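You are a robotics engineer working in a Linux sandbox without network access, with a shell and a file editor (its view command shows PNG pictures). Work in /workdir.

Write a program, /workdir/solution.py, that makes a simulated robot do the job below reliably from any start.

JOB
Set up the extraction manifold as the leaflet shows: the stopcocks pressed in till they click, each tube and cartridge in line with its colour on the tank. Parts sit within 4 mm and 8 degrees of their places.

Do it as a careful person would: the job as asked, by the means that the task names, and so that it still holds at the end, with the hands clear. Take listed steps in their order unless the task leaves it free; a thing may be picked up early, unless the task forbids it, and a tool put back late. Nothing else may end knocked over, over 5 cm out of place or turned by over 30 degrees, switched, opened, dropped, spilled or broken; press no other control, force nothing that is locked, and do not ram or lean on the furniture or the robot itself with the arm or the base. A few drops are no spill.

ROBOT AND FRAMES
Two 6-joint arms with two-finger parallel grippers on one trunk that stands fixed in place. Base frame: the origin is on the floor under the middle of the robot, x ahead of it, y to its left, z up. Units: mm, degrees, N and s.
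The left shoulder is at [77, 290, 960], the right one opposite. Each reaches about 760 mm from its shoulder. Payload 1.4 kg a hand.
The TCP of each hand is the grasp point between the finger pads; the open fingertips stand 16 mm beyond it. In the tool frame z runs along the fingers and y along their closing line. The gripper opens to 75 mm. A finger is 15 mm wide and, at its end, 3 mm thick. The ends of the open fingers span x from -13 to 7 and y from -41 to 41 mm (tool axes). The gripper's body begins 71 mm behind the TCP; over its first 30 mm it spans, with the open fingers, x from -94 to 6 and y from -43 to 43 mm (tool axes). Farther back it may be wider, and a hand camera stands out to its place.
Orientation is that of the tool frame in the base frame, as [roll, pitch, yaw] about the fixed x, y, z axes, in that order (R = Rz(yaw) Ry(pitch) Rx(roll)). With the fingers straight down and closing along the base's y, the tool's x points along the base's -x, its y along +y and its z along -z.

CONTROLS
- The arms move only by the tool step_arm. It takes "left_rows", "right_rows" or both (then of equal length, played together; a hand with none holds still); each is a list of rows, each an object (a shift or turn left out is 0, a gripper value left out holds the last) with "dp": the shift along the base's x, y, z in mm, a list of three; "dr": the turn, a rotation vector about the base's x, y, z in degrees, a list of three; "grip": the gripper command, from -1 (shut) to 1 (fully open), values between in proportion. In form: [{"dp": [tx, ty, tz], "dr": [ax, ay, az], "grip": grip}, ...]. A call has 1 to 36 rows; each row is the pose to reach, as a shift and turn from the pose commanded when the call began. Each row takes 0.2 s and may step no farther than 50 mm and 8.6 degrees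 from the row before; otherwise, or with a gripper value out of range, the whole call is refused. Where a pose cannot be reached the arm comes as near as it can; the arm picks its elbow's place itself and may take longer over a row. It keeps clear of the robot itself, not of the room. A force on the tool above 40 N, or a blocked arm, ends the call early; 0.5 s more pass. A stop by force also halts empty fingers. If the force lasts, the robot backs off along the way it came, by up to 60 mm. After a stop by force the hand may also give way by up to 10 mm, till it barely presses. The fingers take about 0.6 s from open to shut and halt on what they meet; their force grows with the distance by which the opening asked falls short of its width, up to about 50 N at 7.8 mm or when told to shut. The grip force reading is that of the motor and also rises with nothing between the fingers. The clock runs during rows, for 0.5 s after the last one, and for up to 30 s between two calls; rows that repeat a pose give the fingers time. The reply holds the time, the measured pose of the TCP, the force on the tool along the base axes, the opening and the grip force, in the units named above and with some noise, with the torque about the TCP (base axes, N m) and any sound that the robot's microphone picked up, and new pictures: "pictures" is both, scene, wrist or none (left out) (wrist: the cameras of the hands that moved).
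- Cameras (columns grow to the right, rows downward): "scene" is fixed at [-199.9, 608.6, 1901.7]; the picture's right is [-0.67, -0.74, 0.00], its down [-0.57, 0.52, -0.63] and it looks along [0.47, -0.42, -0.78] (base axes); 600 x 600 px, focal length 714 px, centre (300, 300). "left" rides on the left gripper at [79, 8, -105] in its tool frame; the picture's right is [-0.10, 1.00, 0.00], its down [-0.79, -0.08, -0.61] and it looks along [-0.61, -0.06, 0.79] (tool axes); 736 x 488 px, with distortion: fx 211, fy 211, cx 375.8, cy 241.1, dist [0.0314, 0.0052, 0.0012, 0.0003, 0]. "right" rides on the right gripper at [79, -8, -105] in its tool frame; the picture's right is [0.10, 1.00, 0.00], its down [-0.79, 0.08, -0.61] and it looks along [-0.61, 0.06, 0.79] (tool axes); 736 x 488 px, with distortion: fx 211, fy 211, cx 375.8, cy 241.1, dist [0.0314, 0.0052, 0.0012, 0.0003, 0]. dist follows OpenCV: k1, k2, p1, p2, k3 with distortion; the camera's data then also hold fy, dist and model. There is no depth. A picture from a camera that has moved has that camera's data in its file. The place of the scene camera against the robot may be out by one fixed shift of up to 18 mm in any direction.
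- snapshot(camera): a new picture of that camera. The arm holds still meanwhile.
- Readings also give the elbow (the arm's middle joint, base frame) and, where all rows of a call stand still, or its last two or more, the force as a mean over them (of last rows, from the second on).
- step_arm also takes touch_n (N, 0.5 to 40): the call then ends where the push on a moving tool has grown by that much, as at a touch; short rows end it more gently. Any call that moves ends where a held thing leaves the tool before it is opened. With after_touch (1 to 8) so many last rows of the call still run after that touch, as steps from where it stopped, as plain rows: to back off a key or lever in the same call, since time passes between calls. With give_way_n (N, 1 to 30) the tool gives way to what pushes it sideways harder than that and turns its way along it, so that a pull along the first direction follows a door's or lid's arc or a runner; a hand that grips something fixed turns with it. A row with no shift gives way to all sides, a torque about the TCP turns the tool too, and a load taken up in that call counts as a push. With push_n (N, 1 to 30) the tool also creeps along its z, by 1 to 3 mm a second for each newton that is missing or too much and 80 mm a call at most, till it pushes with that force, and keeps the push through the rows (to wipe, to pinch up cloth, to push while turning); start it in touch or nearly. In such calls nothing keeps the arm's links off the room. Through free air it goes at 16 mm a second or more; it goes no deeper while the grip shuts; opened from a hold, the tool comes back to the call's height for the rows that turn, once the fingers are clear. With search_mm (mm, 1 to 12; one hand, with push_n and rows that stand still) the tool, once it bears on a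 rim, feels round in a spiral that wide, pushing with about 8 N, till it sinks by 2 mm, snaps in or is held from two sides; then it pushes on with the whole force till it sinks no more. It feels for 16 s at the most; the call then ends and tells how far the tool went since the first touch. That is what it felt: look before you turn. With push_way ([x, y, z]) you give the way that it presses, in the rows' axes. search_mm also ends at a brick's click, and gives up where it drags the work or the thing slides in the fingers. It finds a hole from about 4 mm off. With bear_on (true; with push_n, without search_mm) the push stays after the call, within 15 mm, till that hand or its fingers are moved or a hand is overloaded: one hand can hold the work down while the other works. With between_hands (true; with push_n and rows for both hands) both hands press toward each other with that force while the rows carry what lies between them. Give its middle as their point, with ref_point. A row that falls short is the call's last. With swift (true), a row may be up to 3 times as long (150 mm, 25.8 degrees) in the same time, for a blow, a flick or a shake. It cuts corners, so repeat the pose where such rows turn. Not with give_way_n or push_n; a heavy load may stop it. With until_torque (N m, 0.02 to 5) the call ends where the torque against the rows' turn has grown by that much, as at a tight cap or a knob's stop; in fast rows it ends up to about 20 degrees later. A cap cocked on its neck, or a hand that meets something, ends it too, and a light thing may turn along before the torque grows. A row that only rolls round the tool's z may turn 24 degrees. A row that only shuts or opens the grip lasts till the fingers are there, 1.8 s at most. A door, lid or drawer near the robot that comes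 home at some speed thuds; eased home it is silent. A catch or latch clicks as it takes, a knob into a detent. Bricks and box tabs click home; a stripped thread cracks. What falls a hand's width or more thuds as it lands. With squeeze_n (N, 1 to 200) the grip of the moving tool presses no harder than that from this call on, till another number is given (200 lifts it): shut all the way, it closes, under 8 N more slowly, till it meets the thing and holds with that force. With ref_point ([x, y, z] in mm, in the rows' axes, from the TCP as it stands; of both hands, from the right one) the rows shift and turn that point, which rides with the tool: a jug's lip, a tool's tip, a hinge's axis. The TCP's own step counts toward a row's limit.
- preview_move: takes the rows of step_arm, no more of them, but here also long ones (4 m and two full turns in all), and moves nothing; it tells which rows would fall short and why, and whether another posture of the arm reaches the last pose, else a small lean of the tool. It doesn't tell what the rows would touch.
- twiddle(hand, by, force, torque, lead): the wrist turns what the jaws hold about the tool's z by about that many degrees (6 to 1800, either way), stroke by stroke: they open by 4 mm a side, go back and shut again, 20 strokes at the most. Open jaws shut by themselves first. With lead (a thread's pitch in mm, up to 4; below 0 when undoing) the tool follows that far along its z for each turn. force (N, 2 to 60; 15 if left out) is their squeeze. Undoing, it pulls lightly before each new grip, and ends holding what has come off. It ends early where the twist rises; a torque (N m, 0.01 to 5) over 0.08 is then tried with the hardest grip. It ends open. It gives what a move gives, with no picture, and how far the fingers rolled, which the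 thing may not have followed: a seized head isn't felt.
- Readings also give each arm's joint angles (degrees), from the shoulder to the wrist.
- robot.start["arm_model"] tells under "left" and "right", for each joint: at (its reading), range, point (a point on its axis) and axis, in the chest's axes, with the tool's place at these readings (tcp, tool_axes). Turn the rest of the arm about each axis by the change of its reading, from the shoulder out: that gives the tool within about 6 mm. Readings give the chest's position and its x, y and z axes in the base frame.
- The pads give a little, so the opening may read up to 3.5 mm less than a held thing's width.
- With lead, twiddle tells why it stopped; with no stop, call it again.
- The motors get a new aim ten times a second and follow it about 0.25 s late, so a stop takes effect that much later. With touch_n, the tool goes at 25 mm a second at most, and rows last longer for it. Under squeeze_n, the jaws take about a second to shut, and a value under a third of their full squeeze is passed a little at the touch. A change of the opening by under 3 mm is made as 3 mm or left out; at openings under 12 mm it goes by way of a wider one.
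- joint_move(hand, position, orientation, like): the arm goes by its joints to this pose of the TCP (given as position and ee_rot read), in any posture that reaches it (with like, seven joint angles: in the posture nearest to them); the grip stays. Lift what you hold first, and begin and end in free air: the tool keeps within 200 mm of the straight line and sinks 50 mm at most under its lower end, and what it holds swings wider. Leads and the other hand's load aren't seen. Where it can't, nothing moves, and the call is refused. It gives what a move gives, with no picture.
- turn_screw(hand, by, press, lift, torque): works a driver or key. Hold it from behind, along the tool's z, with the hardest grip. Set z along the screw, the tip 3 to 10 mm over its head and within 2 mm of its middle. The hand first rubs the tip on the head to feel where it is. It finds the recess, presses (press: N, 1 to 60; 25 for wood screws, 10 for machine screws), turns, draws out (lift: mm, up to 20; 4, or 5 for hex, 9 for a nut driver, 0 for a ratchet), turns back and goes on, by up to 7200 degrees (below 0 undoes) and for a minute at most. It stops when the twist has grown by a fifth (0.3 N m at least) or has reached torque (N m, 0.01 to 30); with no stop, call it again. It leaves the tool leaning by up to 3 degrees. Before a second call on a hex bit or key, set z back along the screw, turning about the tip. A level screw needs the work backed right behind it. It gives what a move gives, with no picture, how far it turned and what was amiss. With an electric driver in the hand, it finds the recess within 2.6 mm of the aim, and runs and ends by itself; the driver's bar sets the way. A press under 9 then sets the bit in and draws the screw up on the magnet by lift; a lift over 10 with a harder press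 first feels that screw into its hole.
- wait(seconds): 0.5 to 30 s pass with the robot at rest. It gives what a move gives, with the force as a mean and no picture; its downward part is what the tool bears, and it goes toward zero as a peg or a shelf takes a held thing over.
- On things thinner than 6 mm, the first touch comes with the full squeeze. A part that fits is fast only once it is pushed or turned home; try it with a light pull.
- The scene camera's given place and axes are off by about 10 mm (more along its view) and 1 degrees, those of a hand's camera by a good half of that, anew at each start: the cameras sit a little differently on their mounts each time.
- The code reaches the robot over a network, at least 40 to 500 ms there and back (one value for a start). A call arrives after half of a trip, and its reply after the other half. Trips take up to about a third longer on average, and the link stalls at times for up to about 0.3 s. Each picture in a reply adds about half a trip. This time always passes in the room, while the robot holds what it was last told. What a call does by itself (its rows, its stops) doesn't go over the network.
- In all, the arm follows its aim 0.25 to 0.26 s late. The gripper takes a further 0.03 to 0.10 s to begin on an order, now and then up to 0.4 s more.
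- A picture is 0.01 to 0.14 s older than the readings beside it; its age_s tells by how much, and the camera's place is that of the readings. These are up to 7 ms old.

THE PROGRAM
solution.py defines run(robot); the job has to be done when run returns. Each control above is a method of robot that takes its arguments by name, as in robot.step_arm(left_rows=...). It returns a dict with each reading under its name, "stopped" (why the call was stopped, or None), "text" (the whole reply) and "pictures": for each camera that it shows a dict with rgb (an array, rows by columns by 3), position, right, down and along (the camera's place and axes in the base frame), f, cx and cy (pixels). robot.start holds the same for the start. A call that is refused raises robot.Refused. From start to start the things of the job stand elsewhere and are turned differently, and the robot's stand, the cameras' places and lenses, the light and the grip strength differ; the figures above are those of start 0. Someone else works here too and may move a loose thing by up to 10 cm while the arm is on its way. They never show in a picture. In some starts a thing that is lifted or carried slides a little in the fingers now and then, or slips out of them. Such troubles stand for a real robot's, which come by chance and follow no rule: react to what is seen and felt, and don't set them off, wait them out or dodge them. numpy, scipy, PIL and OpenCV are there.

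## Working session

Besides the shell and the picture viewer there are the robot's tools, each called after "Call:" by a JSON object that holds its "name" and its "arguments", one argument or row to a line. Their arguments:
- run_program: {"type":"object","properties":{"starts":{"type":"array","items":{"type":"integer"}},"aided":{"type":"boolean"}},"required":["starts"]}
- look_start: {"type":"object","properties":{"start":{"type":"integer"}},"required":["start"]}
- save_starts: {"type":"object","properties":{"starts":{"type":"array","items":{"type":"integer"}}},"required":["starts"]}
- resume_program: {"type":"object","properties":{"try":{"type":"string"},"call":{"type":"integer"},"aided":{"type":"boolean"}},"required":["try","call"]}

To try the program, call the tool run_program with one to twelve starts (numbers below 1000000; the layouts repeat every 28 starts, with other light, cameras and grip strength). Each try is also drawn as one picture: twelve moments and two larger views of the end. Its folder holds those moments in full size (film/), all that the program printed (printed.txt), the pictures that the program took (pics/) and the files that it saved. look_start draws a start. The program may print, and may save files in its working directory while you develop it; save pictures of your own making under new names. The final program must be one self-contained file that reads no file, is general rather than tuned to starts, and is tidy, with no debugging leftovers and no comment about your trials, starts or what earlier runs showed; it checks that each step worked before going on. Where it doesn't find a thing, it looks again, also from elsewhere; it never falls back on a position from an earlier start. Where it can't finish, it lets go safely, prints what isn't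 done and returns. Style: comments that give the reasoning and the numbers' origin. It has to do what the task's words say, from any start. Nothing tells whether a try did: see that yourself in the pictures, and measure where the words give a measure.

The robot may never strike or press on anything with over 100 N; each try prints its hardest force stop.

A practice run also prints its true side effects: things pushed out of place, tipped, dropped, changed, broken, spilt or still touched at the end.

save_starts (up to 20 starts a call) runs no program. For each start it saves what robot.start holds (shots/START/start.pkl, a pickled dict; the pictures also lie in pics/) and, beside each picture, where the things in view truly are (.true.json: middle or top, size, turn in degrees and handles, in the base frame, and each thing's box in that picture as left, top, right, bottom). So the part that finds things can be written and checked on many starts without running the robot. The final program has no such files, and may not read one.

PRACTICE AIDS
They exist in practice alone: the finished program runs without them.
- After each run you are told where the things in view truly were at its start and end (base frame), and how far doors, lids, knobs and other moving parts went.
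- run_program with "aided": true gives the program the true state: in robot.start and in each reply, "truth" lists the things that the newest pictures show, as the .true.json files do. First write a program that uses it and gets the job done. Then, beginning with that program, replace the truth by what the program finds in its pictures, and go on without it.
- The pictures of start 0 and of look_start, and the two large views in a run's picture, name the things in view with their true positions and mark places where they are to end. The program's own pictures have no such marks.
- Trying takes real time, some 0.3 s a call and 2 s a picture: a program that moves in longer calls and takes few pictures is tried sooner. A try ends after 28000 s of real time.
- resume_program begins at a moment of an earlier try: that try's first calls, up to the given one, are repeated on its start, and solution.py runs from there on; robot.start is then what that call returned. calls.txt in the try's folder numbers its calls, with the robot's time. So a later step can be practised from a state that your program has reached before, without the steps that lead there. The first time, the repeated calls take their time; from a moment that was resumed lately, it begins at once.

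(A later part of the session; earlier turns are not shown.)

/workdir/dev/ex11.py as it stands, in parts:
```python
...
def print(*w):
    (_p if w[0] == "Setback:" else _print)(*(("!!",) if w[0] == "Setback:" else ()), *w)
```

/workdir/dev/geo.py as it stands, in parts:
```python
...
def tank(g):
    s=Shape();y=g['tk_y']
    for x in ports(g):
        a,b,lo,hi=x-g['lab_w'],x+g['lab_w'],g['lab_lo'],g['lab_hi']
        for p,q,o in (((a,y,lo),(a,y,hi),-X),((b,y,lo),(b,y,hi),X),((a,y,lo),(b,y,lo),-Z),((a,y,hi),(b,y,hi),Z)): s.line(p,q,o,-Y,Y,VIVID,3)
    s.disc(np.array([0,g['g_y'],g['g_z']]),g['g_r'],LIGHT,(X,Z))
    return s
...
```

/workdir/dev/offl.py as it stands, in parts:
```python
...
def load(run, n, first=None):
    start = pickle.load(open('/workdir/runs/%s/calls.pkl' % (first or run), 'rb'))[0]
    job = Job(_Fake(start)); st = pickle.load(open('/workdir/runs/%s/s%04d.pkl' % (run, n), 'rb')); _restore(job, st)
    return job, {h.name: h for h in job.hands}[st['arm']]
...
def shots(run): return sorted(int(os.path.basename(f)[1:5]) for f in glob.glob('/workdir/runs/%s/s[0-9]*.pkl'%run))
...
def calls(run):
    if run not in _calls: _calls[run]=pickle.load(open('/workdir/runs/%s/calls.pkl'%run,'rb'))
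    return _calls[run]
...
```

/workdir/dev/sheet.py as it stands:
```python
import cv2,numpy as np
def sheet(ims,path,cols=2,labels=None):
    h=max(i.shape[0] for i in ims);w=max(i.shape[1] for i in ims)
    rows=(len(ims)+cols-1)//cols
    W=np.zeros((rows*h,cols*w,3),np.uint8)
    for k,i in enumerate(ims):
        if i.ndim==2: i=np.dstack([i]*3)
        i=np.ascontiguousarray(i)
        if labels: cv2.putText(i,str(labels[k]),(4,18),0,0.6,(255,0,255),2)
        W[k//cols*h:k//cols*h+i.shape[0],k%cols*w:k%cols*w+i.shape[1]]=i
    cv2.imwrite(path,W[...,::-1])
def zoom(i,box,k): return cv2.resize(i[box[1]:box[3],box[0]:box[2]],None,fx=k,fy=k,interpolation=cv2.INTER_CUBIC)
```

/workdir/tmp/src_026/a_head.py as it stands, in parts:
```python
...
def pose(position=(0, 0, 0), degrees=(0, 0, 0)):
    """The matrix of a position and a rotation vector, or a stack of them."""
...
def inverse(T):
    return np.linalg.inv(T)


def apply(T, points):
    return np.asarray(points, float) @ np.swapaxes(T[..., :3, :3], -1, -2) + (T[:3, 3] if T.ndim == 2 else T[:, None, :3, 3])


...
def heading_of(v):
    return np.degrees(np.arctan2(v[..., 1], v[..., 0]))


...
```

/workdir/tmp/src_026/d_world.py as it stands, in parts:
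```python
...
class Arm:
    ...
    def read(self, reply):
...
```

```bash
cd /workdir; awk '$1>=915' runs/026_start144/log.txt | grep '^[0-9]* \* \|!!\|JUMP\|EXTRA' | grep -v "search . cartridge False" | cut -c1-210 | head -70
```

```text
925 * pick cartridge 16.7 [ 0.5 -0.2  0.6 -0.3 -1.1  0. ]
926 * watch left [ 404.8   81.2 1007.8] (15, 50)
943 * lower cartridge 3.0 [-0.2  0.9  2.4  0.2  0.1  0.2] [5.  1.9 1.3]
946 * lower cartridge 0.8 [0.1 0.5 0.6 0.  0.1 0.1] [ 0.7  0.4 -0.1]
948     step r 7 [ -9.4 -24.   30.6] [-0.1 -0.1 -0. ]  -> [522.1, -100.0, 1004.6] F [0.3, 0.3, -1.9] w 35.7 0.0 ('EXTRA', {'heard': 'thud'})
948 * release lid [-1.4 -1.8 -0.9 -0.  -0.8  0.1] rack [-1.5 -0.2 -0.4  0.1 -0.3 -0.2] real 3335 cpu 310
950 !! Setback: the cartridge is not where it should be
953 * search r cartridge True [528.9 -89.9 899.1] -84.3
957 * plan cartridge 25 right (0, 90) ('lay', array([399.8, -16.6, 749.8]), 140) fall 3 room [5.1 7.3] slack [257.2  83.8]
967   JUMP held cartridge [(0, 0)] [ 1.4 -0.6 -3.   0.  -9.4  0.5]
967 * pick cartridge 14.8 [-0.3 -0.6 -3.8  3.  -8.8  0. ]
969   JUMP held cartridge [(15, 5)] [-3.1  0.2  3.4 -0.   7.7 -0. ]
971     step r 22 [-158.5  103.4   -8.2] [-105.5    4.    84.1]  -> [355.1, 55.0, 1048.0] F [-3.0, -2.9, -2.8] w 14.8 15.2 ('EXTRA', {'right hand out of reach, approached as far as the arm can': 'row 22 (row 22
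982 * lower cartridge 0.8 [-0.1 -0.   0.9 -0.1 -0.1  0. ] [-0.1 -0.4  0.9]
984 * release lid [-1.4 -1.6 -0.8 -0.  -0.8  0. ] rack [-1.5 -0.2 -0.3  0.1 -0.3 -0.2] real 3449 cpu 331
984 !! Setback: the cartridge had to be laid elsewhere first
986 * search r cartridge True [399.5 -19.3 747.3] -41.2
988 * plan cartridge 25 right (120, 55) seat fall 0 room [0.6 6.3] slack [ 54.8 149.9]
997 * pick cartridge 16.9 [0.1 0.2 0.5 0.5 1.1 0.1]
1000     step r 10 [  4.7  -4.9 242.8] [ 7.4 -6.8  0.1]  -> [342.4, 52.2, 1018.4] F [-1.2, -3.8, -2.2] w 16.7 15.9 ('EXTRA', {'right hand out of reach, approached as far as the arm can': 'row 10 (row 10: joint 
1003 * watch left [458.8  28.1 988.7] (14, 50)
1013 * lower cartridge 3.0 [-0.2  0.3  3.2  0.1  0.1 -0. ] [-1.9 -1.  -0.1]
1017 * lower cartridge 0.8 [-0.8 -0.2 -0.1  0.1  0.5  0.1] [ 0.2 -0.1  1.2]
1019 * release lid [-1.3 -1.6 -0.8 -0.  -0.8 -0. ] rack [-1.4 -0.2 -0.3  0.1 -0.3 -0.2] real 3564 cpu 342
1024 * search l lid True [523.5 -22.6 836.9] -84.5
1026 * search l lid True [523.6 -22.4 836.9] -84.4
1028 * search l lid True [523.6 -22.4 836.9] -84.4
1030 * search l lid True [523.6 -22.2 836.9] -84.4
1032 * search l cartridge True [520.3  11.3 898.7] -83.9
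1042 !! Setback: the cartridge is not found
1050 !! Setback: the cartridge is not found
1058 !! Setback: the cartridge is not found
1066 * search l cartridge True [527.1 -93.1 902.5] -84.1
1066 !! Setback: the cartridge is not found
1069 * search r cartridge True [526.4 -98.4 902.7] -84.1
1076 * search l cartridge True [525.5 -99.8 901.8] -83.7
1076 !! Setback: the cartridge is not found
1079 * search r cartridge True [ 525.  -106.2  901.1] -83.1
1088 * search l cartridge True [514.3  80.  899. ] -84.1
1094 * plan cartridge 22 right (0, 60) ('lay', array([419.8, -16.6, 749.8]), 140) fall 3 room [3.6 7.3] slack [88.1 62.9]
1105 * pick cartridge 17.3 [-0.2  0.4  0.7 -0.2 -0.1  0.1]
1107   JUMP held cartridge [(24, 14)] [ 0.4  0.5 -0.7 -0.1 -6.3  0.2]
1109     step r 25 [-157.8  121.5   -3.8] [-99.7  26.8 110.4]  -> [381.9, 36.5, 1051.8] F [-1.7, -3.7, -1.6] w 17.3 15.2 ('EXTRA', {'right hand out of reach, approached as far as the arm can': 'row 23 (row 23: 
1119 * lower cartridge 0.8 [-0.2  0.   1.4 -0.1 -0.1  0.1] [0.  0.8 0.6]
1121 * release lid [-1.4 -1.7 -0.7  0.  -0.6 -0. ] rack [-1.4 -0.2 -0.2  0.1 -0.3 -0.2] real 3806 cpu 394
1121 !! Setback: the cartridge had to be laid elsewhere first
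1123 * search r cartridge True [419.3 -20.1 747.4] 139.3
1125 * plan cartridge 22 right (90, 55) seat fall 0 room [2.3 2.9] slack [ 59.1 133.7]
1133 * pick cartridge 16.9 [-0.2  0.3  0.4  0.3  0.8  0.1]
1136     step r 10 [  5.1  -4.8 243. ] [ 5.  -5.5  0.2]  -> [358.7, 48.0, 1010.1] F [-0.7, -1.4, -2.1] w 16.9 15.7 ('EXTRA', {'right hand out of reach, approached as far as the arm can': 'row 9 (row 9: joint 4 
1139 * watch left [ 538.4  126.5 1026.5] (-16, 35)
1161 * lower cartridge 3.0 [ 1.2  0.9  8.4  0.3 -0.8 -0.3] [ 0.5  0.1 -0.9]
1163   JUMP held cartridge [(23, 19), (10, 4)] [ 1.  -0.1 -0.5 -0.   6.  -0. ]
1179 * lower cartridge 3.0 [-0.4  0.3  3.2 -0.  -0.  -0.2] [0.7 0.4 1. ]
1182 * lower cartridge 0.8 [ 0.2 -0.7  1.  -0.1 -0.  -0.3] [ 0.1 -0.2  1.5]
1184 * release lid [-1.  -1.4 -0.7  0.  -0.6  0.2] rack [-1.4 -0.2 -0.2  0.1 -0.3 -0.1] real 3944 cpu 416
1188 * report 
```

```bash
cd /workdir; for r in runs/026_start*; do echo $r $(grep '\* press \(True\|False\)\|\* plan stopcock' $r/log.txt | sed 's/.*plan stopcock [0-9]* \(.\)[a-z]* (\([-0-9]*\), \([0-9]*\)).*/| \1\2,\3/; s/.*press \(.\)[a-z]* \([0-9]*\).*/\1\2/'); done; for r in runs/021_start11*; do echo $r $(grep '\* press \(True\|False\)\|\* plan stopcock' $r/log.txt | sed 's/.*plan stopcock [0-9]* \(.\)[a-z]* (\([-0-9]*\), \([0-9]*\)).*/| \1\2,\3/; s/.*press \(.\)[a-z]* \([0-9]*\).*/\1\2/'); done
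```

```text
runs/026_start140 | l40,35 T20 | r110,50 T20 | r100,50 F23 | l70,25 T27 | r100,40 T22 | r100,35 T23 | r90,35 T21
runs/026_start141 | l50,30 T18 | r120,55 F22 | l70,25 T28 | r110,50 T24 | r110,40 T21 | r100,40 T21 | r100,35 T22
runs/026_start142 | l60,30 T25 | l70,45 T22 | l70,55 T23 | r120,45 F23 | l70,35 T30 | r110,45 T22 | r100,40 T22
runs/026_start143 | l60,30 T17 | l70,40 T23 | r110,55 F22 | l70,25 T25 | r120,40 T22 | r120,35 T25 | r110,35 T20
runs/026_start144 | r110,45 F25 | l60,20 T24 | r110,40 T18 | r100,40 T22 | r100,30 T22 | r90,30 T23 | r90,25 T23
runs/026_start145 | l50,30 T18 | r110,45 F23 | l50,20 T26 | r110,40 T27 | r100,35 T25 | r110,35 T22 | r90,35 T31
runs/026_start152 | l60,30 T26 | l70,40 T26 | r110,55 F21 | l70,30 T23 | r120,45 T19 | r110,45 T18 | r100,40 T26
runs/026_start154 | l60,35 T24 | l70,50 T19 | r120,55 T22 | r120,40 T27 | r120,35 T22 | r120,30 T22
runs/026_start156 | l40,35 T28 | r110,55 F21 | l50,20 T23 | r100,50 T23 | r100,45 T22 | r90,45 F25 | l40,35 T27 | r80,45 T26
runs/026_start160 | l70,40 T18 | l70,40 T19 | l70,50 T17 | r120,45 T21 | r120,40 T30 | r110,35 T22
runs/026_start162 | l60,35 T26 | r120,55 F21 | l70,20 T21 | r110,50 T19 | r110,40 T19 | r110,35 T18 | r100,35 T22
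runs/026_start165 | l60,35 T25 | r120,50 F21 | l70,20 T27 | r100,50 F24 | l70,20 T22 | r120,35 T24 | r110,35 T21 | r100,30 T28
runs/021_start112 | l50,35 T18 | r110,50 F23 | l70,20 T26 | r100,50 T23 | r100,40 T27 | r90,40 T27 | r90,35 T26
runs/021_start113 | l50,30 | l80,35 | l70,30 | l80,35
runs/021_start115 | l60,30 T26 | l70,40 T18 | r110,55 T21 | r120,40 T21 | r120,35 T19 | r110,35 T17
runs/021_start116 | r110,45 F23 | l60,20 T24 | r110,40 T19 | r100,40 T24 | r100,30 T28 | r90,30 T19 | r90,30 T20
runs/021_start117 | l50,30 T15 | r110,45 T19 | r110,40 T22 | r100,35 T23 | r100,35 T17 | r110,30 T21
runs/021_start119 | l50,35 T27 | r120,55 F21 | l70,20 T28 | r100,55
```

```bash
cd /workdir; awk '$1>=905 && $1<=957' runs/026_start144/log.txt | cut -c1-215; cd dev; cat t30.py; python t30.py 026_start144:944 026_start144:945 026_start144:949 026_start144:950
```

```text
905   look r jump [ 0.1  0.2 -0.5] rack 0.60 lid 0.85 stopc 0.68 cartr 0.79
906   look l jump [0.1 0.  0.1] tank 0.99 tube B 1.00 rack 0.24 lid 0.97 tube 0.55 stopc 0.86 cartr 0.96
906   follow cartridge [(28, 26), (18, 18)] [ 0.2  0.1 -0.   0.1  0.1 -0.1]
907     step r 3 [ 0.5  0.2 -2. ] [-0.   0.1 -0.1]  -> [525.2, -45.8, 977.6] F [1.2, 0.6, 1.1] w 17.9 15.9 
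908     step r 3 [ 0.   0.1 -1.4] [-0.1  0.1 -0. ]  -> [525.5, -45.7, 975.9] F [-4.5, -1.3, -1.7] w 17.9 16.1 
908 * lower cartridge 0.8 [ 0.2 -0.   0.3  0.   0.   0.1] [-3.5 -0.8 -1.2]
909     step r 2 [0. 0. 0.] [0. 0. 0.]  -> [525.5, -45.7, 974.4] F [3.6, 0.9, 1.1] w 35.9 0.1 
910     step r 7 [ -8.8 -24.6  30.3] [-0.1 -0.1 -0. ]  -> [518.7, -70.9, 1004.7] F [-0.8, 1.0, -1.9] w 35.9 0.0 
910 * release lid [-1.1 -1.9 -0.8 -0.  -0.9 -0. ] rack [-1.4 -0.2 -0.4  0.1 -0.3 -0.2] real 3203 cpu 302
911   look r jump [ 0.2  0.2 -0.4] rack 0.42 lid 0.86 stopc 0.68 cartr 0.94
912   look l jump [ 0.2 -0.2 -0. ] tank 0.99 tube B 1.00 rack 0.26 lid 0.97 tube 0.43 stopc 0.86 cartr 0.94
912 * plan cartridge 25 right (150, 40) seat fall 0 room [8.  4.7] slack [201.7  46. ]
913     step r 14 [  -6.2 -311.8 -144.1] [  1.5   1.1 -80.9]  -> [509.7, -383.0, 862.5] F [0.3, 0.6, 0.5] w 35.9 0.1 
914   look r jump [-0.3  0.1  0.3] cartrB 0.99 cartr 0.88
915     step r 4 [ 1.8  0.2 -7.6] [-0.  -0.3 -0.4]  -> [512.3, -382.3, 855.2] F [0.7, -0.3, 1.8] w 35.9 0.1 
916     step r 3 [ 0.  -0.1 -2.3] [ 0.1  0.1 -0. ]  -> [512.8, -382.7, 854.0] F [-0.1, -1.0, 1.9] w 35.9 0.1 
917     step r 6 [ -0.7   0.3 -31.3] [ 0.2  0.1 -0. ]  -> [510.8, -381.6, 822.9] F [-0.6, 0.2, 1.6] w 35.9 0.1 
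918   look r jump [-0.2 -1.  -0.1] cartrB 0.94 cartr 1.00
919     step r 3 [ 1.   0.1 -0.6] [0.1 0.  0.1]  -> [513.2, -383.0, 822.2] F [-3.0, 0.8, 0.3] w 35.9 0.0 
920     step r 3 [-0.7  1.  -0.2] [0.  0.  0.1]  -> [513.4, -382.2, 822.2] F [-0.4, 0.3, 0.0] w 35.9 0.1 
921     step r 3 [-0.9  0.4 -0.3] [0.  0.  0.1]  -> [510.9, -380.9, 820.3] F [2.0, -0.8, -1.1] w 35.9 0.0 
922     step r 3 [ 0.9 -0.6  1.1] [-0.1 -0.3 -0. ]  -> [510.4, -381.2, 820.3] F [2.6, -1.0, -1.6] w 35.9 0.0 
923     step r 3 [ 1.2 -0.4  1.1] [-0.1 -0.3  0. ]  -> [511.7, -381.4, 822.0] F [1.7, -0.7, -1.0] w 35.9 0.1 
924     step r 2 [0. 0. 0.] [0. 0. 0.] {'squeeze_n': 20} -> [511.9, -381.2, 822.1] F [1.5, -0.8, -0.1] w 16.9 16.7 
925   look r jump [-0.3 -0.1 -0.9] cartrB 0.96
925   follow cartridge [(27, 26)] [-0.9 -0.1 -0.5  0.  -1.1 -0. ]
925 * pick cartridge 16.7 [ 0.5 -0.2  0.6 -0.3 -1.1  0. ]
926     step l 2 [  5.6 -27.4   2.1] [ 0.5 -0.3  0.7]  -> [406.9, 106.3, 1001.0] F [-0.8, 1.5, -0.6] w 28.3 0.1 
926 * watch left [ 404.8   81.2 1007.8] (15, 50)
927     step r 8 [ 0.2  0.  45.3] [-0. -0.  0.]  -> [514.8, -380.7, 867.0] F [0.3, -0.5, -1.4] w 16.7 15.6 
928   look r jump [-0.3 -0.7 -0.1] cartrB 0.98
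928   follow cartridge [(27, 26)] [-0.   0.3  0.1  0.3  0.2 -0.2]
929     step r 1 [-0.  -0.  11.9] [-0. -0. -0.]  -> [514.9, -381.1, 878.7] F [3.7, 0.0, -1.3] w 16.7 16.1 
930     step r 3 [-52.4  -7.6   0.3] [ 0.4  1.4 -0. ]  -> [462.2, -387.8, 879.9] F [0.0, 0.6, -0.5] w 16.7 15.9 
931     step r 13 [-31.4 298.  -12. ] [-0.8 -1.5 80.4]  -> [430.3, -91.5, 870.0] F [-3.2, -1.7, -0.4] w 16.7 16.1 
932     step r 4 [ 0.5 -0.9 96.3] [ 0. -0. -0.]  -> [431.3, -91.5, 962.6] F [1.3, 0.3, -2.0] w 16.7 16.2 
933     step r 5 [98.9 13.9 34.8] [-0.3 -0.5 -0.4]  -> [528.3, -77.6, 999.8] F [-5.6, -0.3, -1.8] w 16.7 15.8 
934   look r jump [0.  0.7 0. ] rack 0.50 lid 0.88 stopc 0.70 cartr 0.89
935   look l jump [0.5 0.2 0.2] tank 1.00 tube B 1.00 rack 0.21 lid 0.96 tube 0.21 stopc 0.82 cartr 0.94
935   follow cartridge [(22, 16), (18, 18)] [ 1.  -0.2 -1.   0.  -0.6 -0. ]
936     step r 5 [ 2.2  0.9 -9.9] [-0.7  0.9  0.2]  -> [532.3, -76.9, 990.8] F [-4.3, -0.4, -1.5] w 16.7 15.4 
937   look r jump [-0.1 -0.4 -0.2] lid 0.82 stopc 0.70 cartr 0.94
938   look l jump [ 0.  -0.  -0.1] tank 0.99 tube B 1.00 rack 0.22 lid 0.97 tube 0.24 stopc 0.86 cartr 0.92
938   follow cartridge [(27, 21), (18, 18)] [-0.  -0.1  0.2 -0.1  0.4  0. ]
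939     step r 3 [-0.8  0.3 -2.4] [ 0.1 -0.3 -0.1]  -> [529.8, -76.7, 984.4] F [2.4, 1.0, 0.6] w 16.7 15.1 
940     step r 3 [ 0.7  0.4 -2.4] [ 0.2 -0.3 -0.1]  -> [531.0, -76.3, 983.1] F [4.3, 1.9, 1.9] w 16.7 16.7 
941     step r 3 [-0.2  0.1 -2.4] [ 0.1 -0.2 -0.1]  -> [531.8, -76.2, 983.3] F [4.5, 0.8, 2.4] w 16.7 15.5 
942     step r 3 [-1.1 -0.1 -2.5] [-0.1  0.1 -0.1]  -> [530.4, -75.5, 980.4] F [-4.2, -0.5, -2.0] w 16.7 16.4 
943     step r 3 [-0.  -0.6 -2.5] [-0.1 -0.  -0. ]  -> [530.2, -75.6, 976.9] F [5.0, 1.5, 1.4] w 16.7 15.6 
943 * lower cartridge 3.0 [-0.2  0.9  2.4  0.2  0.1  0.2] [5.  1.9 1.3]
944   look r jump [ 0.1 -0.  -0.3] rack 0.15 lid 0.89 stopc 0.75 cartr 0.93
945   look l jump [-0.   0.  -0.1] tank 0.98 tube B 1.00 rack 0.23 lid 0.97 tube 0.25 stopc 0.86 cartr 0.94
945   follow cartridge [(27, 23), (18, 13)] [-0.1 -0.3 -0.1 -0.1  0.2  0.1]
946     step r 3 [-0.6  0.5 -1.8] [-0.1 -0.   0.1]  -> [529.9, -75.4, 975.2] F [0.9, 0.2, 0.0] w 16.7 15.8 
946 * lower cartridge 0.8 [0.1 0.5 0.6 0.  0.1 0.1] [ 0.7  0.4 -0.1]
947     step r 2 [0. 0. 0.] [0. 0. 0.]  -> [530.0, -75.7, 975.6] F [-1.8, -0.5, -1.3] w 35.7 0.1 
948     step r 7 [ -9.4 -24.   30.6] [-0.1 -0.1 -0. ]  -> [522.1, -100.0, 1004.6] F [0.3, 0.3, -1.9] w 35.7 0.0 ('EXTRA', {'heard': 'thud'})
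948 * release lid [-1.4 -1.8 -0.9 -0.  -0.8  0.1] rack [-1.5 -0.2 -0.4  0.1 -0.3 -0.2] real 3335 cpu 310
949   look r jump [-0.1  0.1 -0.6] rack 0.23 lid 0.87 stopc 0.70 cartr 0.79
950   look l jump [ 0.1 -0.1  0. ] tank 0.99 tube B 1.00 rack 0.22 lid 0.97 tube 0.32 stopc 0.84 cartr 0.93
950 !! Setback: the cartridge is not where it should be
951     step l 15 [-50.7 327.7  -9.2] [ -9.   21.4 -14.6]  -> [355.6, 434.1, 993.9] F [-1.9, -1.2, -2.3] w 28.3 0.0 
952     step r 11 [-106.9   25.6  -29.4] [ -8.8  20.4 -64.5]  -> [414.1, -73.4, 977.2] F [-2.1, -1.2, -1.0] w 74.9 0.0 
953 * search r cartridge False [529.7 -93.6 899.6] -84.3
953 * search r cartridge True [528.9 -89.9 899.1] -84.3
953   look r jump [  3.1 -22.4   0.7] finge 0.90 tank 0.98 cartrB 1.00 rack 0.39 lid 0.97 stopc 0.84 cartr 0.94
954     step r 4 [ 28.2 -68.4 -44.4] [ -0.3   5.8 -13.5]  -> [442.0, -142.0, 932.3] F [1.3, 0.7, 1.1] w 74.9 0.0 
955   look r jump [-0.   0.8  0.2] finge 0.96 tank 0.99 cartrB 0.99 rack 0.41 lid 0.93 stopc 0.82 cartr 0.97
956     step r 4 [-16.2 -32.7  74. ] [ -1.1 -16.   14.5]  -> [425.1, -175.2, 1004.2] F [2.1, 1.6, 0.6] w 74.9 0.1 
957   look r jump [-0.   0.6  0.2] finge 1.00 tank 0.96 cartrB 1.00 rack 0.37 lid 0.95 stopc 0.82 cartr 0.92
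957 * plan cartridge 25 right (0, 90) ('lay', array([399.8, -16.6, 749.8]), 140) fall 3 room [5.1 7.3] slack [257.2  83.8]
from offl import *
from sheet import sheet
ims=[];lab=[]
for a in sys.argv[1:]:
    r,n=a.split(':'); d=picdata('021_start'+r if r.isdigit() else r,int(n)); ims.append(np.ascontiguousarray(d['rgb'][::-1,::-1])); lab.append(a)
sheet(ims,'/workdir/tmp/s0.png',2,lab)
```

View /workdir/tmp/s0.png

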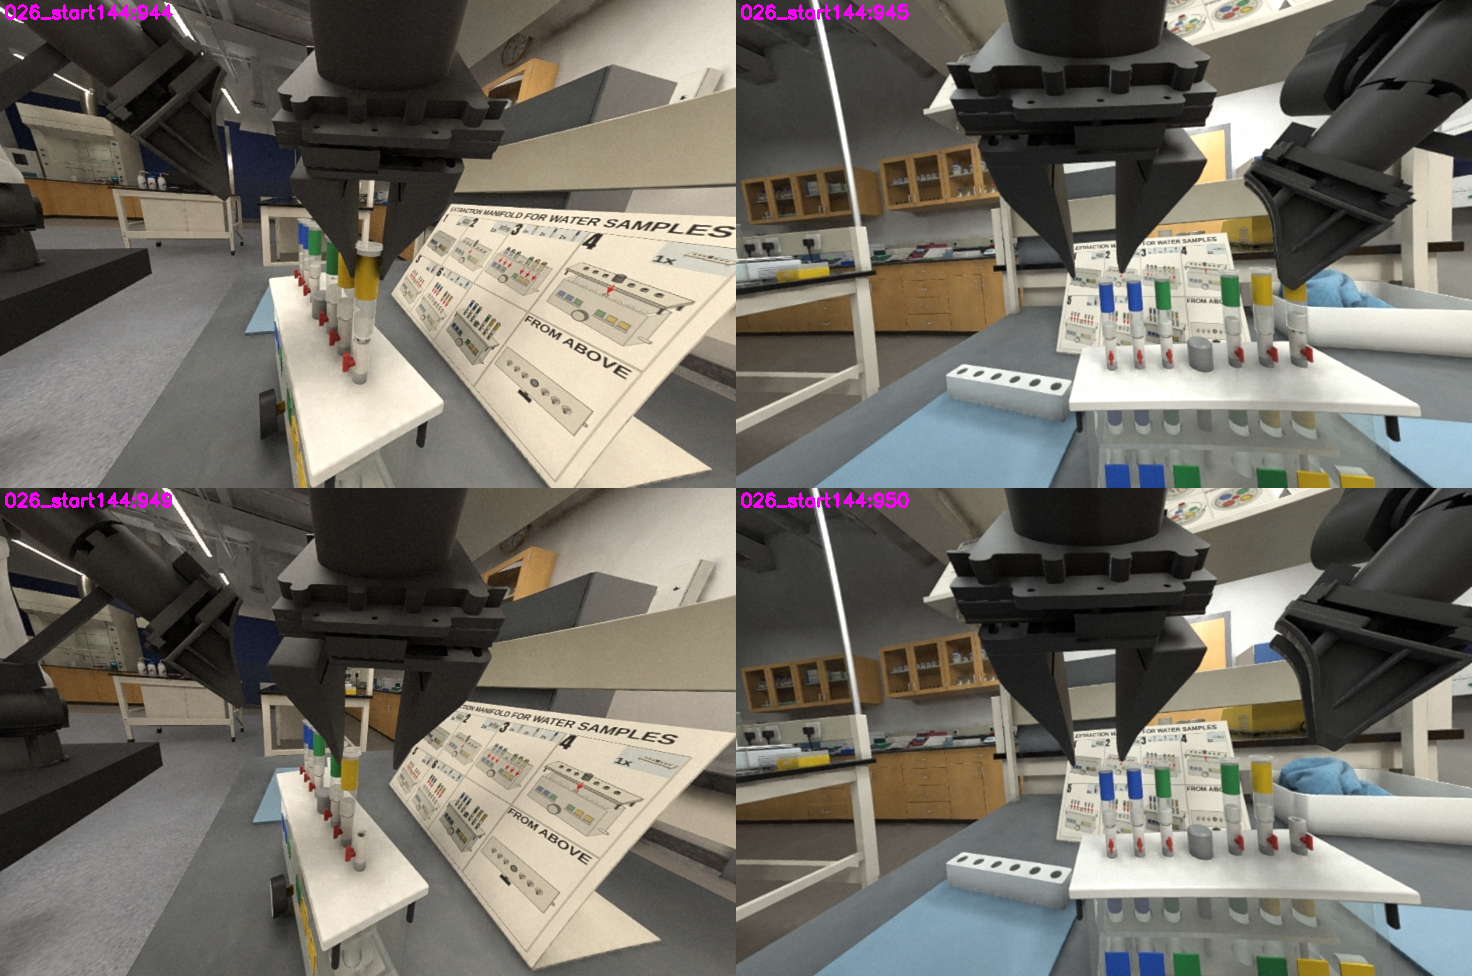

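```bash
cd /workdir; for r in runs/026_start* runs/021_start11[2-7]; do echo $(basename $r) $(grep '\* pick cartridge\|\* plan cartridge' $r/log.txt | sed 's/.*plan cartridge [0-9]* \(.\)[a-z]* (\([-0-9]*\), \([0-9]*\)).*/| \3/; s/.*pick cartridge \([0-9.]*\).*/\1/'); done; grep -l thud runs/02[016]*/log.txt | while read f; do echo $f; grep -B2 thud $f | cut -c1-170 | head -4; done
```

```text
026_start140 | 60 17.9 | 65 17.9 | 60 17.9 | 45 17.6 | 55 17.9 | 55 17.9
026_start141 | 65 18.0 | 65 18.0 | 60 18.0 | 45 17.6 | 50 18.4 | 45 17.6
026_start142 | 70 18.2 | 65 18.5 | 65 18.4 | 50 18.0 | 55 18.5 | 55 17.6
026_start143 | 65 18.3 | 65 18.0 | 60 18.0 | 45 17.8 | 50 18.5 | 45 17.6
026_start144 | 50 17.9 | 55 17.7 | 55 18.1 | 35 17.9 | 40 18.1 | 40 16.7 | 90 14.8 | 55 16.9 | 60 17.3 | 55 16.9
026_start145 | 55 18.6 | 60 18.1 | 55 17.9 | 45 17.6 | 60 18.3 | 50 17.6
026_start152 | 70 18.5 | 65 18.5 | 65 18.5 | 50 17.7 | 55 18.2 | 55 17.7
026_start154 | 70 18.1 | 65 18.0 | 60 18.1 | 45 17.7 | 40 17.6 | 40 17.4
026_start156 | 60 18.2 | 70 18.2 | 40 17.3 | 50 17.9 | 50 17.9 | 50 17.9
026_start160 | 70 17.6 | 65 18.3 | 60 17.9 | 50 17.6 | 45 18.3 | 40 16.8
026_start162 | 60 18.0 | 65 18.0 | 60 17.7 | 45 17.7 | 50 18.0 | 45 17.4
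026_start165 | 60 18.1 | 60 18.1 | 55 18.1 | 45 17.8 | 45 18.1 | 45 17.0
021_start112 | 60 18.2 | 60 17.9 | 60 18.2 | 45 17.7 | 60 17.9 | 50 17.7
021_start113
021_start115 | 65 17.7 | 65 17.7 | 60 17.7 | 45 17.7 | 50 17.5 | 45 16.6
021_start116 | 50 17.9 | 55 17.2 | 55 18.0 | 40 17.7 | 40 18.0 | 40 16.7
021_start117 | 55 17.6 | 55 17.4 | 60 17.6 | 45 17.2 | 45 17.9 | 50 17.0
runs/020_start60/log.txt
727 * lower cartridge 0.8 [-0.1 -0.1  1.2  0.  -0.1 -0.1] [2.2 1.4 0.7]
728     step r 2 [0. 0. 0.] [0. 0. 0.]  -> [496.2, 112.7, 980.7] F [0.5, 0.9, 0.2] w 25.7 0.0 
729     step r 7 [ 0.2 -0.7 40. ] [-0. -0.  0.]  -> [498.1, 113.0, 1023.6] F [-5.0, -3.3, -2.5] w 25.7 0.1 ('EXTRA', {'heard': 'thud'})
runs/021_start113/log.txt
492     step l 8 [ 0.3  0.9 45.1] [-0.  0. -0.]  -> [374.9, -166.7, 830.8] F [0.0, -1.7, -1.4] w 11.3 50.8 
493   look l jump [-0.5 -0.1 -1.2] tank 0.75 cartrB 0.84 rack 0.47 lid 1.00 tube 0.46 stopc* 0.68 stopc 0.77 cartr 0.95 held [ 0.5  0.7 -0.3  0.6 -0.5  0.5]
494     step l 5 [  0.1   3.1 107.8] [-1.3 -0.9  0. ]  -> [375.1, -163.0, 941.8] F [-1.3, -0.1, 1.1] w 0.0 36.5 ('EXTRA', {'stopped': 'stopped in row 5 (left hand): the h
runs/021_start119/log.txt
547     step r 8 [ 0.5 -0.  44.8] [ 0. -0.  0.]  -> [384.0, -261.1, 817.5] F [-0.5, -0.6, -3.0] w 11.2 53.5 
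548   look r jump [-0.1 -0.5 -0.7] tank 0.97 cartrB 0.98 rack 0.38 lid 0.63 tube 0.18 stopc* 0.59 stopc 0.77 cartr 1.00 held [-0.4  0.1  0.   0.1 -0.1  0.5]
549     step r 5 [  1.1  -0.  120.2] [ 0.  -0.1  0. ]  -> [387.1, -260.6, 935.8] F [0.6, 0.5, -2.0] w 0.0 38.5 ('EXTRA', {'stopped': 'stopped in row 5 (right hand): the h
runs/021_start124/log.txt
638   look r jump [ 0.1 -0.5 -0.2] tank 0.99 cartrB 0.93 rack 0.31 lid 0.78 tube 0.39 stopc* 0.73 stopc 0.92 cartr 0.93 held [ 0.1 -0.2 -0.1 -0.2 -0.1  0.2]
639     step r 5 [  1.   -0.7 108.8] [-0. -0. -0.]  -> [364.9, -283.4, 943.0] F [-0.9, 0.3, -0.9] w 11.3 58.4 
640     step r 15 [194.7 298.8   3.2] [ 2.2 -0.2  2.5]  -> [418.5, -195.4, 941.0] F [1.8, 1.1, 1.1] w 0.0 42.2 ('EXTRA', {'stopped': 'stopped in row 5 (right hand): the h
runs/026_start144/log.txt
946 * lower cartridge 0.8 [0.1 0.5 0.6 0.  0.1 0.1] [ 0.7  0.4 -0.1]
947     step r 2 [0. 0. 0.] [0. 0. 0.]  -> [530.0, -75.7, 975.6] F [-1.8, -0.5, -1.3] w 35.7 0.1 
948     step r 7 [ -9.4 -24.   30.6] [-0.1 -0.1 -0. ]  -> [522.1, -100.0, 1004.6] F [0.3, 0.3, -1.9] w 35.7 0.0 ('EXTRA', {'heard': 'thud'})
```

```bash
cd /workdir/dev; export OMP_NUM_THREADS=1 OPENBLAS_NUM_THREADS=1; cat > t45.py <<'E'
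from offl import *
for run in sys.argv[1:]:
    S=shots(run); out=[]
    for n in [S[9],S[30],S[len(S)//4],S[len(S)//2],S[3*len(S)//4],S[-1]]:
        job,h=load(run,n); T=job.tank.pose(); out.append('%d:(%.0f %.0f %.1f)'%(n,T[0,3],T[1,3],heading_of(T[:3,0])))
    print(run,*out, np.sqrt(np.diag(job.world.belief.cov)[job.tank.slot]).round(1))
E
python t45.py $(ls ../runs | grep ^026)
```

```text
026_start140 19:(541 48 -81.0) 104:(541 48 -81.1) 266:(541 48 -81.0) 538:(540 48 -81.0) 832:(540 48 -81.2) 1057:(540 49 -81.0) [5.8 5.6 0.1 0.1 0.  0.6]
026_start141 20:(544 41 -89.7) 77:(544 42 -89.6) 251:(544 39 -89.9) 523:(543 40 -89.9) 850:(543 39 -89.9) 1093:(543 40 -89.8) [5.8 5.5 0.1 0.1 0.  0.6]
026_start142 19:(563 72 -92.6) 82:(563 74 -92.3) 239:(563 73 -92.4) 526:(562 73 -92.5) 804:(562 73 -92.4) 1009:(562 73 -92.4) [6.3 5.6 0.1 0.1 0.  0.6]
026_start143 19:(549 54 -96.2) 88:(548 55 -96.1) 232:(548 55 -96.0) 509:(548 55 -95.9) 785:(547 56 -95.8) 995:(548 56 -95.8) [6.3 5.6 0.1 0.1 0.  0.6]
026_start144 19:(519 2 -83.1) 87:(519 4 -82.7) 313:(519 1 -83.1) 636:(518 2 -82.9) 918:(518 2 -83.0) 1186:(525 -11 -83.6) [0.9 1.  0.1 0.1 0.1 0.4]
026_start145 19:(519 36 -77.1) 92:(519 36 -77.0) 256:(518 36 -76.9) 506:(518 36 -77.0) 798:(517 35 -77.1) 998:(517 35 -77.1) [5.9 5.6 0.1 0.1 0.  0.6]
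026_start152 19:(561 72 -90.2) 87:(560 71 -90.3) 225:(560 72 -90.2) 491:(560 73 -90.2) 756:(559 73 -90.1) 947:(559 73 -90.1) [6.1 5.6 0.1 0.1 0.  0.6]
026_start154 19:(539 59 -107.9) 95:(539 54 -108.7) 267:(538 55 -108.4) 528:(538 55 -108.5) 799:(537 55 -108.4) 1016:(537 55 -108.3) [6.1 5.6 0.1 0.1 0.1 0.6]
026_start156 19:(538 77 -70.1) 90:(537 76 -70.2) 268:(538 76 -70.0) 547:(537 76 -70.1) 832:(537 76 -70.1) 1057:(537 76 -70.1) [4.7 5.6 0.2 0.1 0.1 0.4]
026_start160 19:(558 53 -114.0) 80:(559 55 -113.8) 220:(559 53 -113.7) 451:(559 54 -113.9) 723:(558 55 -113.7) 913:(558 55 -113.7) [6.4 5.6 0.2 0.1 0.1 0.6]
026_start162 19:(517 66 -89.4) 83:(517 69 -89.0) 261:(516 68 -89.2) 541:(515 69 -89.0) 801:(515 70 -88.7) 1011:(515 70 -88.9) [5.6 5.6 0.1 0.1 0.  0.5]
026_start165 19:(517 61 -88.2) 98:(516 65 -87.8) 239:(516 65 -87.7) 519:(516 64 -87.7) 806:(516 65 -87.5) 1015:(516 65 -87.6) [5.1 5.6 0.1 0.1 0.  0.5]
```

```bash
cd /workdir/dev; export OMP_NUM_THREADS=1 OPENBLAS_NUM_THREADS=1; cat > t46.py <<'E'
from offl import *
import re
rows=[]
for run in sys.argv[1:]:
    L=open('/workdir/runs/%s/log.txt'%run).read().split('\n'); S=shots(run)
    for l in L:
        if '* lower cartridge 0.8' in l:
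            n=int(l.split()[0]); m=max(s for s in S if s<=n); job,_=load(run,m)
            for h in job.hands:
                if h.held:
                    T=inverse(h.pose())@h.held.pose(); rim=apply(T,74*Z); F=calls(run)[1][m-1][2][h.name+'_finger_force']
                    rows.append((h.width,*rim,np.degrees(np.arccos(-T[2,2])),F,run[-3:],n))
for r in sorted(rows): print('w %.1f rim %5.1f %4.1f %5.1f tilt %2.0f F %.0f %s:%d'%r)
E
python t46.py $(ls ../runs | grep ^026) 021_start115 021_start116 021_start117 | awk 'NR<=26 || NR%3==0'
```

```text
w 14.8 rim -22.1 -0.7   6.0 tilt 81 F 16 144:982
w 16.6 rim  -9.5  0.3  -3.5 tilt 44 F 56 115:893
w 16.6 rim  -7.3 -0.7  -3.5 tilt 45 F 54 117:782
w 16.7 rim -19.5 -0.7  -2.7 tilt 53 F 16 144:1017
w 16.7 rim  -8.4 -0.7  -5.2 tilt 34 F 17 156:914
w 16.7 rim  -7.0 -0.0  -4.3 tilt 39 F 16 144:946
w 16.7 rim  -5.6  0.5  -5.0 tilt 40 F 53 116:1099
w 16.8 rim  -5.7  0.5  -4.7 tilt 39 F 16 160:896
w 16.9 rim -20.6 -0.2  -0.9 tilt 58 F 16 144:1182
w 17.0 rim  -8.1 -0.9  -0.9 tilt 50 F 54 117:859
w 17.0 rim  -7.6  0.5  -2.0 tilt 56 F 53 116:949
w 17.0 rim  -6.5  1.1  -2.5 tilt 46 F 19 165:992
w 17.2 rim  -9.7  0.0  -2.6 tilt 51 F 55 115:847
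w 17.2 rim  -8.8  0.0  -3.2 tilt 41 F 19 154:991
w 17.3 rim -21.6  0.4   1.3 tilt 60 F 16 144:1119
w 17.3 rim  -9.1 -1.0  -0.3 tilt 54 F 54 117:709
w 17.3 rim  -8.2  0.4  -4.0 tilt 50 F 16 156:1042
w 17.4 rim  -8.3 -0.0  -3.0 tilt 40 F 20 154:946
w 17.4 rim  -7.6  0.9  -1.8 tilt 67 F 17 152:744
w 17.4 rim  -7.5 -0.2  -3.8 tilt 46 F 16 162:986
w 17.5 rim -10.3  0.2  -0.6 tilt 66 F 56 115:724
w 17.5 rim -10.3  0.6   0.5 tilt 71 F 16 156:841
w 17.5 rim  -9.4  0.2  -0.5 tilt 60 F 55 115:769
w 17.5 rim  -8.6  0.8  -1.1 tilt 60 F 16 145:926
w 17.5 rim  -6.0 -0.2  -2.6 tilt 45 F 55 115:804
w 17.6 rim -10.0  0.7   0.7 tilt 71 F 17 160:716
w 17.6 rim  -9.9  0.2  -1.1 tilt 50 F 16 145:960
w 17.6 rim  -8.4  0.3  -2.4 tilt 50 F 16 160:829
w 17.6 rim  -7.8  0.6  -2.8 tilt 44 F 17 145:889
w 17.6 rim  -7.2  0.2  -3.6 tilt 45 F 17 141:987
w 17.7 rim  -8.2  0.2  -1.1 tilt 65 F 56 115:687
w 17.7 rim  -7.3  0.7  -0.7 tilt 55 F 16 152:924
w 17.7 rim  -6.4 -0.2  -3.4 tilt 45 F 19 154:906
w 17.8 rim  -8.5 -0.2   0.1 tilt 64 F 18 154:814
w 17.9 rim  -9.7 -1.5  -0.7 tilt 67 F 17 140:872
w 17.9 rim  -9.3 -0.7  -1.2 tilt 59 F 20 140:816
w 17.9 rim  -7.9  0.0  -2.4 tilt 50 F 17 156:1002
w 17.9 rim  -7.3 -0.6  -4.0 tilt 40 F 15 144:908
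w 18.0 rim -10.8 -1.2  -0.1 tilt 61 F 20 141:949
w 18.0 rim  -9.6 -0.5  -0.8 tilt 60 F 17 162:777
w 18.0 rim  -8.6 -0.4  -0.6 tilt 60 F 16 143:850
w 18.0 rim  -6.9  1.3  -1.5 tilt 50 F 17 142:913
w 18.1 rim  -9.6 -0.1   0.5 tilt 70 F 20 154:783
w 18.1 rim  -8.9 -1.1   0.2 tilt 60 F 20 154:864
w 18.1 rim  -7.0  1.4  -3.6 tilt 48 F 19 165:956
w 18.2 rim  -9.1  0.2   0.8 tilt 65 F 17 152:806
w 18.3 rim  -9.0 -0.0  -0.7 tilt 64 F 17 143:778
w 18.4 rim  -8.6  1.5   0.3 tilt 65 F 16 142:812
w 18.5 rim  -7.2 -0.2  -3.0 tilt 50 F 17 143:931
```

```bash
cd /workdir/dev; export OMP_NUM_THREADS=1 OPENBLAS_NUM_THREADS=1; grep -H '!!.*cartridge' ../runs/02[01]*/log.txt | cut -c9-150 | awk -F: '{c[$1]++; if (c[$1]<=2) print}'; python t46.py 020_start60 021_start120 021_start121 021_start122 021_start123 021_start130 2>&1 | awk 'NR<=22'
```

```text
020_start60/log.txt:731 !! Setback: the cartridge is not where it should be
020_start60/log.txt:745 !! Setback: the cartridge is not found
020_start65/log.txt:764 !! Not done: cartridge is not in its place (6 of 6)
020_start68/log.txt:1166 !! Setback: the cartridge is not where it should be
020_start68/log.txt:1178 !! Setback: the cartridge is not found
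021_start113/log.txt:563 !! Not done: cartridge is not in its place (6 of 6)
021_start119/log.txt:637 !! Not done: cartridge is not in its place (6 of 6)
021_start122/log.txt:871 !! Not done: cartridge is not in its place (6 of 6)
021_start124/log.txt:742 !! Not done: cartridge is not in its place (6 of 6)
w 16.8 rim -10.8 -0.1   2.6 tilt 67 F 57 120:788
w 16.8 rim  -9.7 -0.4   2.4 tilt 68 F 57 120:745
w 16.9 rim  -8.6  0.8  -2.7 tilt 45 F 60 121:839
w 17.0 rim  -7.7  0.3  -2.2 tilt 50 F 50 130:815
w 17.1 rim  -9.4  0.3  -1.5 tilt 50 F 57 120:896
w 17.1 rim  -8.5 -0.3  -2.1 tilt 50 F 57 120:826
w 17.2 rim -10.3  2.1  -2.6 tilt 59 F 59 121:770
w 17.4 rim  -8.3 -0.2  -2.5 tilt 50 F 50 130:847
w 17.4 rim  -8.2  0.1  -2.7 tilt 50 F 50 130:882
w 17.4 rim  -7.6  0.8  -1.3 tilt 50 F 59 121:803
w 17.6 rim -10.7  2.0   0.8 tilt 65 F 59 121:729
w 17.6 rim  -9.9 -0.0  -2.2 tilt 50 F 53 t60:727
w 17.6 rim  -8.7  0.8   0.3 tilt 70 F 59 121:685
w 17.6 rim  -8.3  0.3  -3.2 tilt 40 F 55 123:868
w 17.6 rim  -6.3  1.3  -2.5 tilt 40 F 59 121:873
w 17.7 rim  -9.3  0.2   0.7 tilt 61 F 57 120:860
w 17.7 rim  -8.7 -0.0  -2.6 tilt 45 F 54 123:831
w 17.8 rim -10.2  0.4  -0.2 tilt 65 F 54 123:709
w 17.8 rim -10.0  0.6  -0.5 tilt 60 F 50 130:774
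w 17.8 rim  -9.3 -0.4   0.3 tilt 65 F 50 130:700
w 17.8 rim  -8.8  0.2  -0.4 tilt 65 F 50 130:733
w 17.8 rim  -7.2 -0.1  -0.7 tilt 45 F 54 123:799
```

```bash
cd /workdir/dev; export OMP_NUM_THREADS=1 OPENBLAS_NUM_THREADS=1; for r in 021_start120 021_start121 021_start122 021_start123 021_start130 020_start68; do echo == $r; grep '!!' ../runs/$r/log.txt | cut -c1-100 | head -5; done; grep -n "\* plan cartridge\|\* pick cartridge\|lower cartridge 0.8" ../runs/021_start120/log.txt | cut -c1-150 | tail -8; sed -n 1,40p ../runs/021_start120/printed.txt | cut -c1-200; ls ../runs/021_start120 | grep -v "^[sv][0-9]"
```

```text
== 021_start120
== 021_start121
== 021_start122
801 !! Setback: the stopcock does not go in
803 !! Setback: the stopcock is not where it should be
820 !! Setback: the stopcock is not found
837 !! Setback: the stopcock is not found
854 !! Setback: the stopcock is not found
== 021_start123
== 021_start130
== 020_start68
260 !! Setback: the tube does not go in
429 !! Setback: the tube does not go in
1166 !! Setback: the cartridge is not where it should be
1178 !! Setback: the cartridge is not found
1188 !! Setback: the cartridge is not found
960:802 * pick cartridge 17.1 [ 0.  -0.5  0.2  0.3 -0.1 -0.1]
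988:826 * lower cartridge 0.8 [-0.1  0.8  1.   0.1 -0.1  0.1] [-0.3  0.   1.3]
994:830 * plan cartridge 25 right (160, 60) spin -60.0 fall 0 room [8.  6.6] slack [354.4  50.1]
1003:838 * pick cartridge 17.7 [-0.5 -0.1 -1.   0.1  0.5 -0.1]
1028:860 * lower cartridge 0.8 [-0.3  0.3  1.4  0.1  0.1  0.1] [-1.7 -0.6  0.5]
1034:864 * plan cartridge 22 right (150, 50) spin -40.0 fall 0 room [8.  5.2] slack [284.6  39.4]
1044:873 * pick cartridge 17.1 [ 0.1  0.4  0.4 -0.1 -0.3  0.5]
1070:896 * lower cartridge 0.8 [-0.6  1.1  0.8  0.1 -0.3  0.2] [1.2 0.3 0.9]
real 2565
calls.pkl
calls.txt
film
film.png
log.txt
pics
printed.txt
solution.py
```

```bash
cd /workdir/dev; export OMP_NUM_THREADS=1 OPENBLAS_NUM_THREADS=1; for r in 021_start112 021_start115 021_start116 021_start117; do echo == $r; grep '!!' ../runs/$r/log.txt | cut -c1-100 | head -5; done; awk '$1>=1095' ../runs/021_start116/log.txt | cut -c1-170 | head -22; awk '$1>=1158 && $1<=1166' ../runs/020_start68/log.txt | cut -c1-170; python t46.py 020_start68
```

```text
== 021_start112
498 !! Setback: the stopcock has not clicked
== 021_start115
== 021_start116
491 !! Setback: the lid does not go in
495 !! Setback: the lid is not where it should be
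594 !! Setback: the stopcock has not clicked
== 021_start117
1095     step r 3 [ 0.3 -0.2 -2.5] [-0.1 -0.2  0. ]  -> [531.8, -71.8, 982.3] F [2.7, 1.1, 1.7] w 16.7 53.0 
1096     step r 3 [-0.1 -0.3 -2.5] [-0.1  0.   0. ]  -> [532.0, -72.2, 979.9] F [-1.7, -0.1, 0.8] w 16.7 52.8 
1097     step r 3 [-0.2 -0.  -1.4] [-0.1  0.   0. ]  -> [531.7, -72.3, 977.1] F [3.4, 0.6, 1.9] w 16.7 52.4 
1097 * lower cartridge 3.0 [-0.1 -0.3  1.3 -0.1  0.  -0.1] [3.7 0.8 0.9]
1098   look r jump [ 0.  -0.  -0.4] lid 0.91 stopc 0.66 cartr 0.86 cartr* 0.79 held [-0.2 -0.2  0.2  0.2 -0.1  0. ]
1099   look l jump [ 0. -0.  0.] tank 1.00 tube B 1.00 rack 0.19 lid 0.99 tube 0.15 stopc 0.89 cartr 0.94 cartr* 0.89 held [ 0.1 -0.1  0.1 -0.  -0.   0. ]
1099 * lower cartridge 0.8 [-0.1 -0.5  1.1 -0.2 -0.1 -0. ] [2.6 0.8 0.6]
1100     step r 2 [0. 0. 0.] [0. 0. 0.]  -> [531.7, -72.3, 976.2] F [4.4, 0.2, 0.3] w 34.7 0.1 
1101     step r 7 [ -9.  -24.7  30.1] [-0.1 -0.1 -0. ]  -> [524.5, -97.8, 1006.4] F [0.4, 1.1, -1.0] w 34.7 0.0 
1101 * release lid [ 0.6 -0.2 -1.1 -0.  -0.6 -0.1] rack [ 0.8  0.1 -0.6  0.2 -0.7 -0.7] real 3065 cpu 298
1102   look r jump [-0.2  0.3 -0.3] rack 0.19 lid 0.92 stopc 0.58 cartr 0.93 
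1103   look l jump [ 0.2 -0.4  0. ] tank 0.97 tube B 1.00 rack 0.19 lid 0.99 tube 0.13 stopc 0.91 cartr 0.94 
1104     step r 15 [-143.9 -329.     0.5] [ -5.5  10.  -67.3]  -> [381.7, -426.1, 1010.7] F [-1.9, 1.1, -2.0] w 34.7 0.1 
1105     step l 6 [-43.9 -78.  -33.3] [ -5.2  30.5 -13.1]  -> [365.2, 30.2, 969.6] F [-0.6, 0.6, -0.2] w 74.8 0.1 
1106 * search l lid True [519.5   4.3 836.7] -82.6
1106   look l jump [ 1.  -0.   0.3] finge 1.00 tank 1.00 cartrB 1.00 rack 0.40 tube 0.00 
1107     step l 5 [ 18.4  84.8 -40.9] [-1.2  5.7 14.5]  -> [384.8, 115.6, 926.2] F [4.1, -1.4, 0.8] w 74.8 0.1 
1108 * search l lid True [519.9   4.6 836.8] -82.5
1108   look l jump [ 0.4 -0.5  0.1] finge 0.73 tank 0.91 tube B 0.92 cartrB 1.00 rack 0.45 tube 0.29 
1109     step l 14 [-24.9 316.4  65.9] [ -3.1 -14.6 -14.4]  -> [359.4, 433.0, 995.3] F [-2.3, -1.4, -2.0] w 74.8 0.2 
1109 * report 
     rack [518.8   4.9 748.3] [ 0.8  0.1 -0.6  0.2 -0.7 -0.7] 
1158     step r 3 [-0.1  0.5 -2.4] [-0. -0.  0.]  -> [558.5, 111.6, 982.7] F [1.2, 0.2, 1.4] w 17.8 57.0 
1159     step r 3 [ 0.2 -0.1 -2.3] [-0.1 -0.  -0. ]  -> [558.9, 111.9, 980.5] F [-3.1, -2.3, -0.4] w 17.8 57.3 
1159 * lower cartridge 3.0 [ 0.2  0.5  2.9  0.1 -0.   0.1] [-3.1 -2.6 -0. ]
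1160   look r jump [ 0.2 -0.2  0.5] tube B 1.00 lid 0.88 stopc 0.59 cartr 0.69 cartr* 0.31 held [-0. -0. -0. -0.  0. -0.]
1161   look l jump [-0.2  0.1 -0. ] tube B 1.00 lid 0.94 stopc 0.77 cartr 0.97 cartr* 0.15 held [ 0. -0.  0.  0.  0.  0.]
1162     step r 3 [-0.4  0.2 -2.5] [-0.  0. -0.]  -> [558.3, 112.2, 978.7] F [0.4, 0.0, 0.3] w 17.8 57.0 
1162 * lower cartridge 0.8 [-0.1 -0.   1.4 -0.  -0.   0. ] [0.2 0.  1.1]
1163     step r 2 [0. 0. 0.] [0. 0. 0.]  -> [558.8, 112.1, 977.2] F [0.5, 1.6, 1.7] w 25.9 0.2 
1164     step r 7 [ 0.2 -0.6 40. ] [-0.  0.  0.]  -> [559.9, 112.1, 1014.0] F [-0.5, 0.7, -1.5] w 25.9 0.1 
1164 * release lid [-0.6  0.6 -1.3 -0.2 -0.2  0.1] rack [ 0.2 -1.1 -0.9 -0.1 -0.5 -0.3] real 2863 cpu 264
1165   look r jump [ 0.3 -0.1 -0.9] lid 0.81 stopc 0.68 cartr 0.44 
1166   look l jump [-0.1  0.1 -0.1] tube B 1.00 lid 0.92 stopc 0.68 cartr 0.94 
1166 !! Setback: the cartridge is not where it should be
w 17.8 rim -10.2  1.2   0.5 tilt 69 F 58 t68:1077
w 17.8 rim  -9.6  0.8   1.7 tilt 65 F 57 t68:1119
w 17.8 rim  -9.4  1.1   1.5 tilt 64 F 57 t68:1162
```

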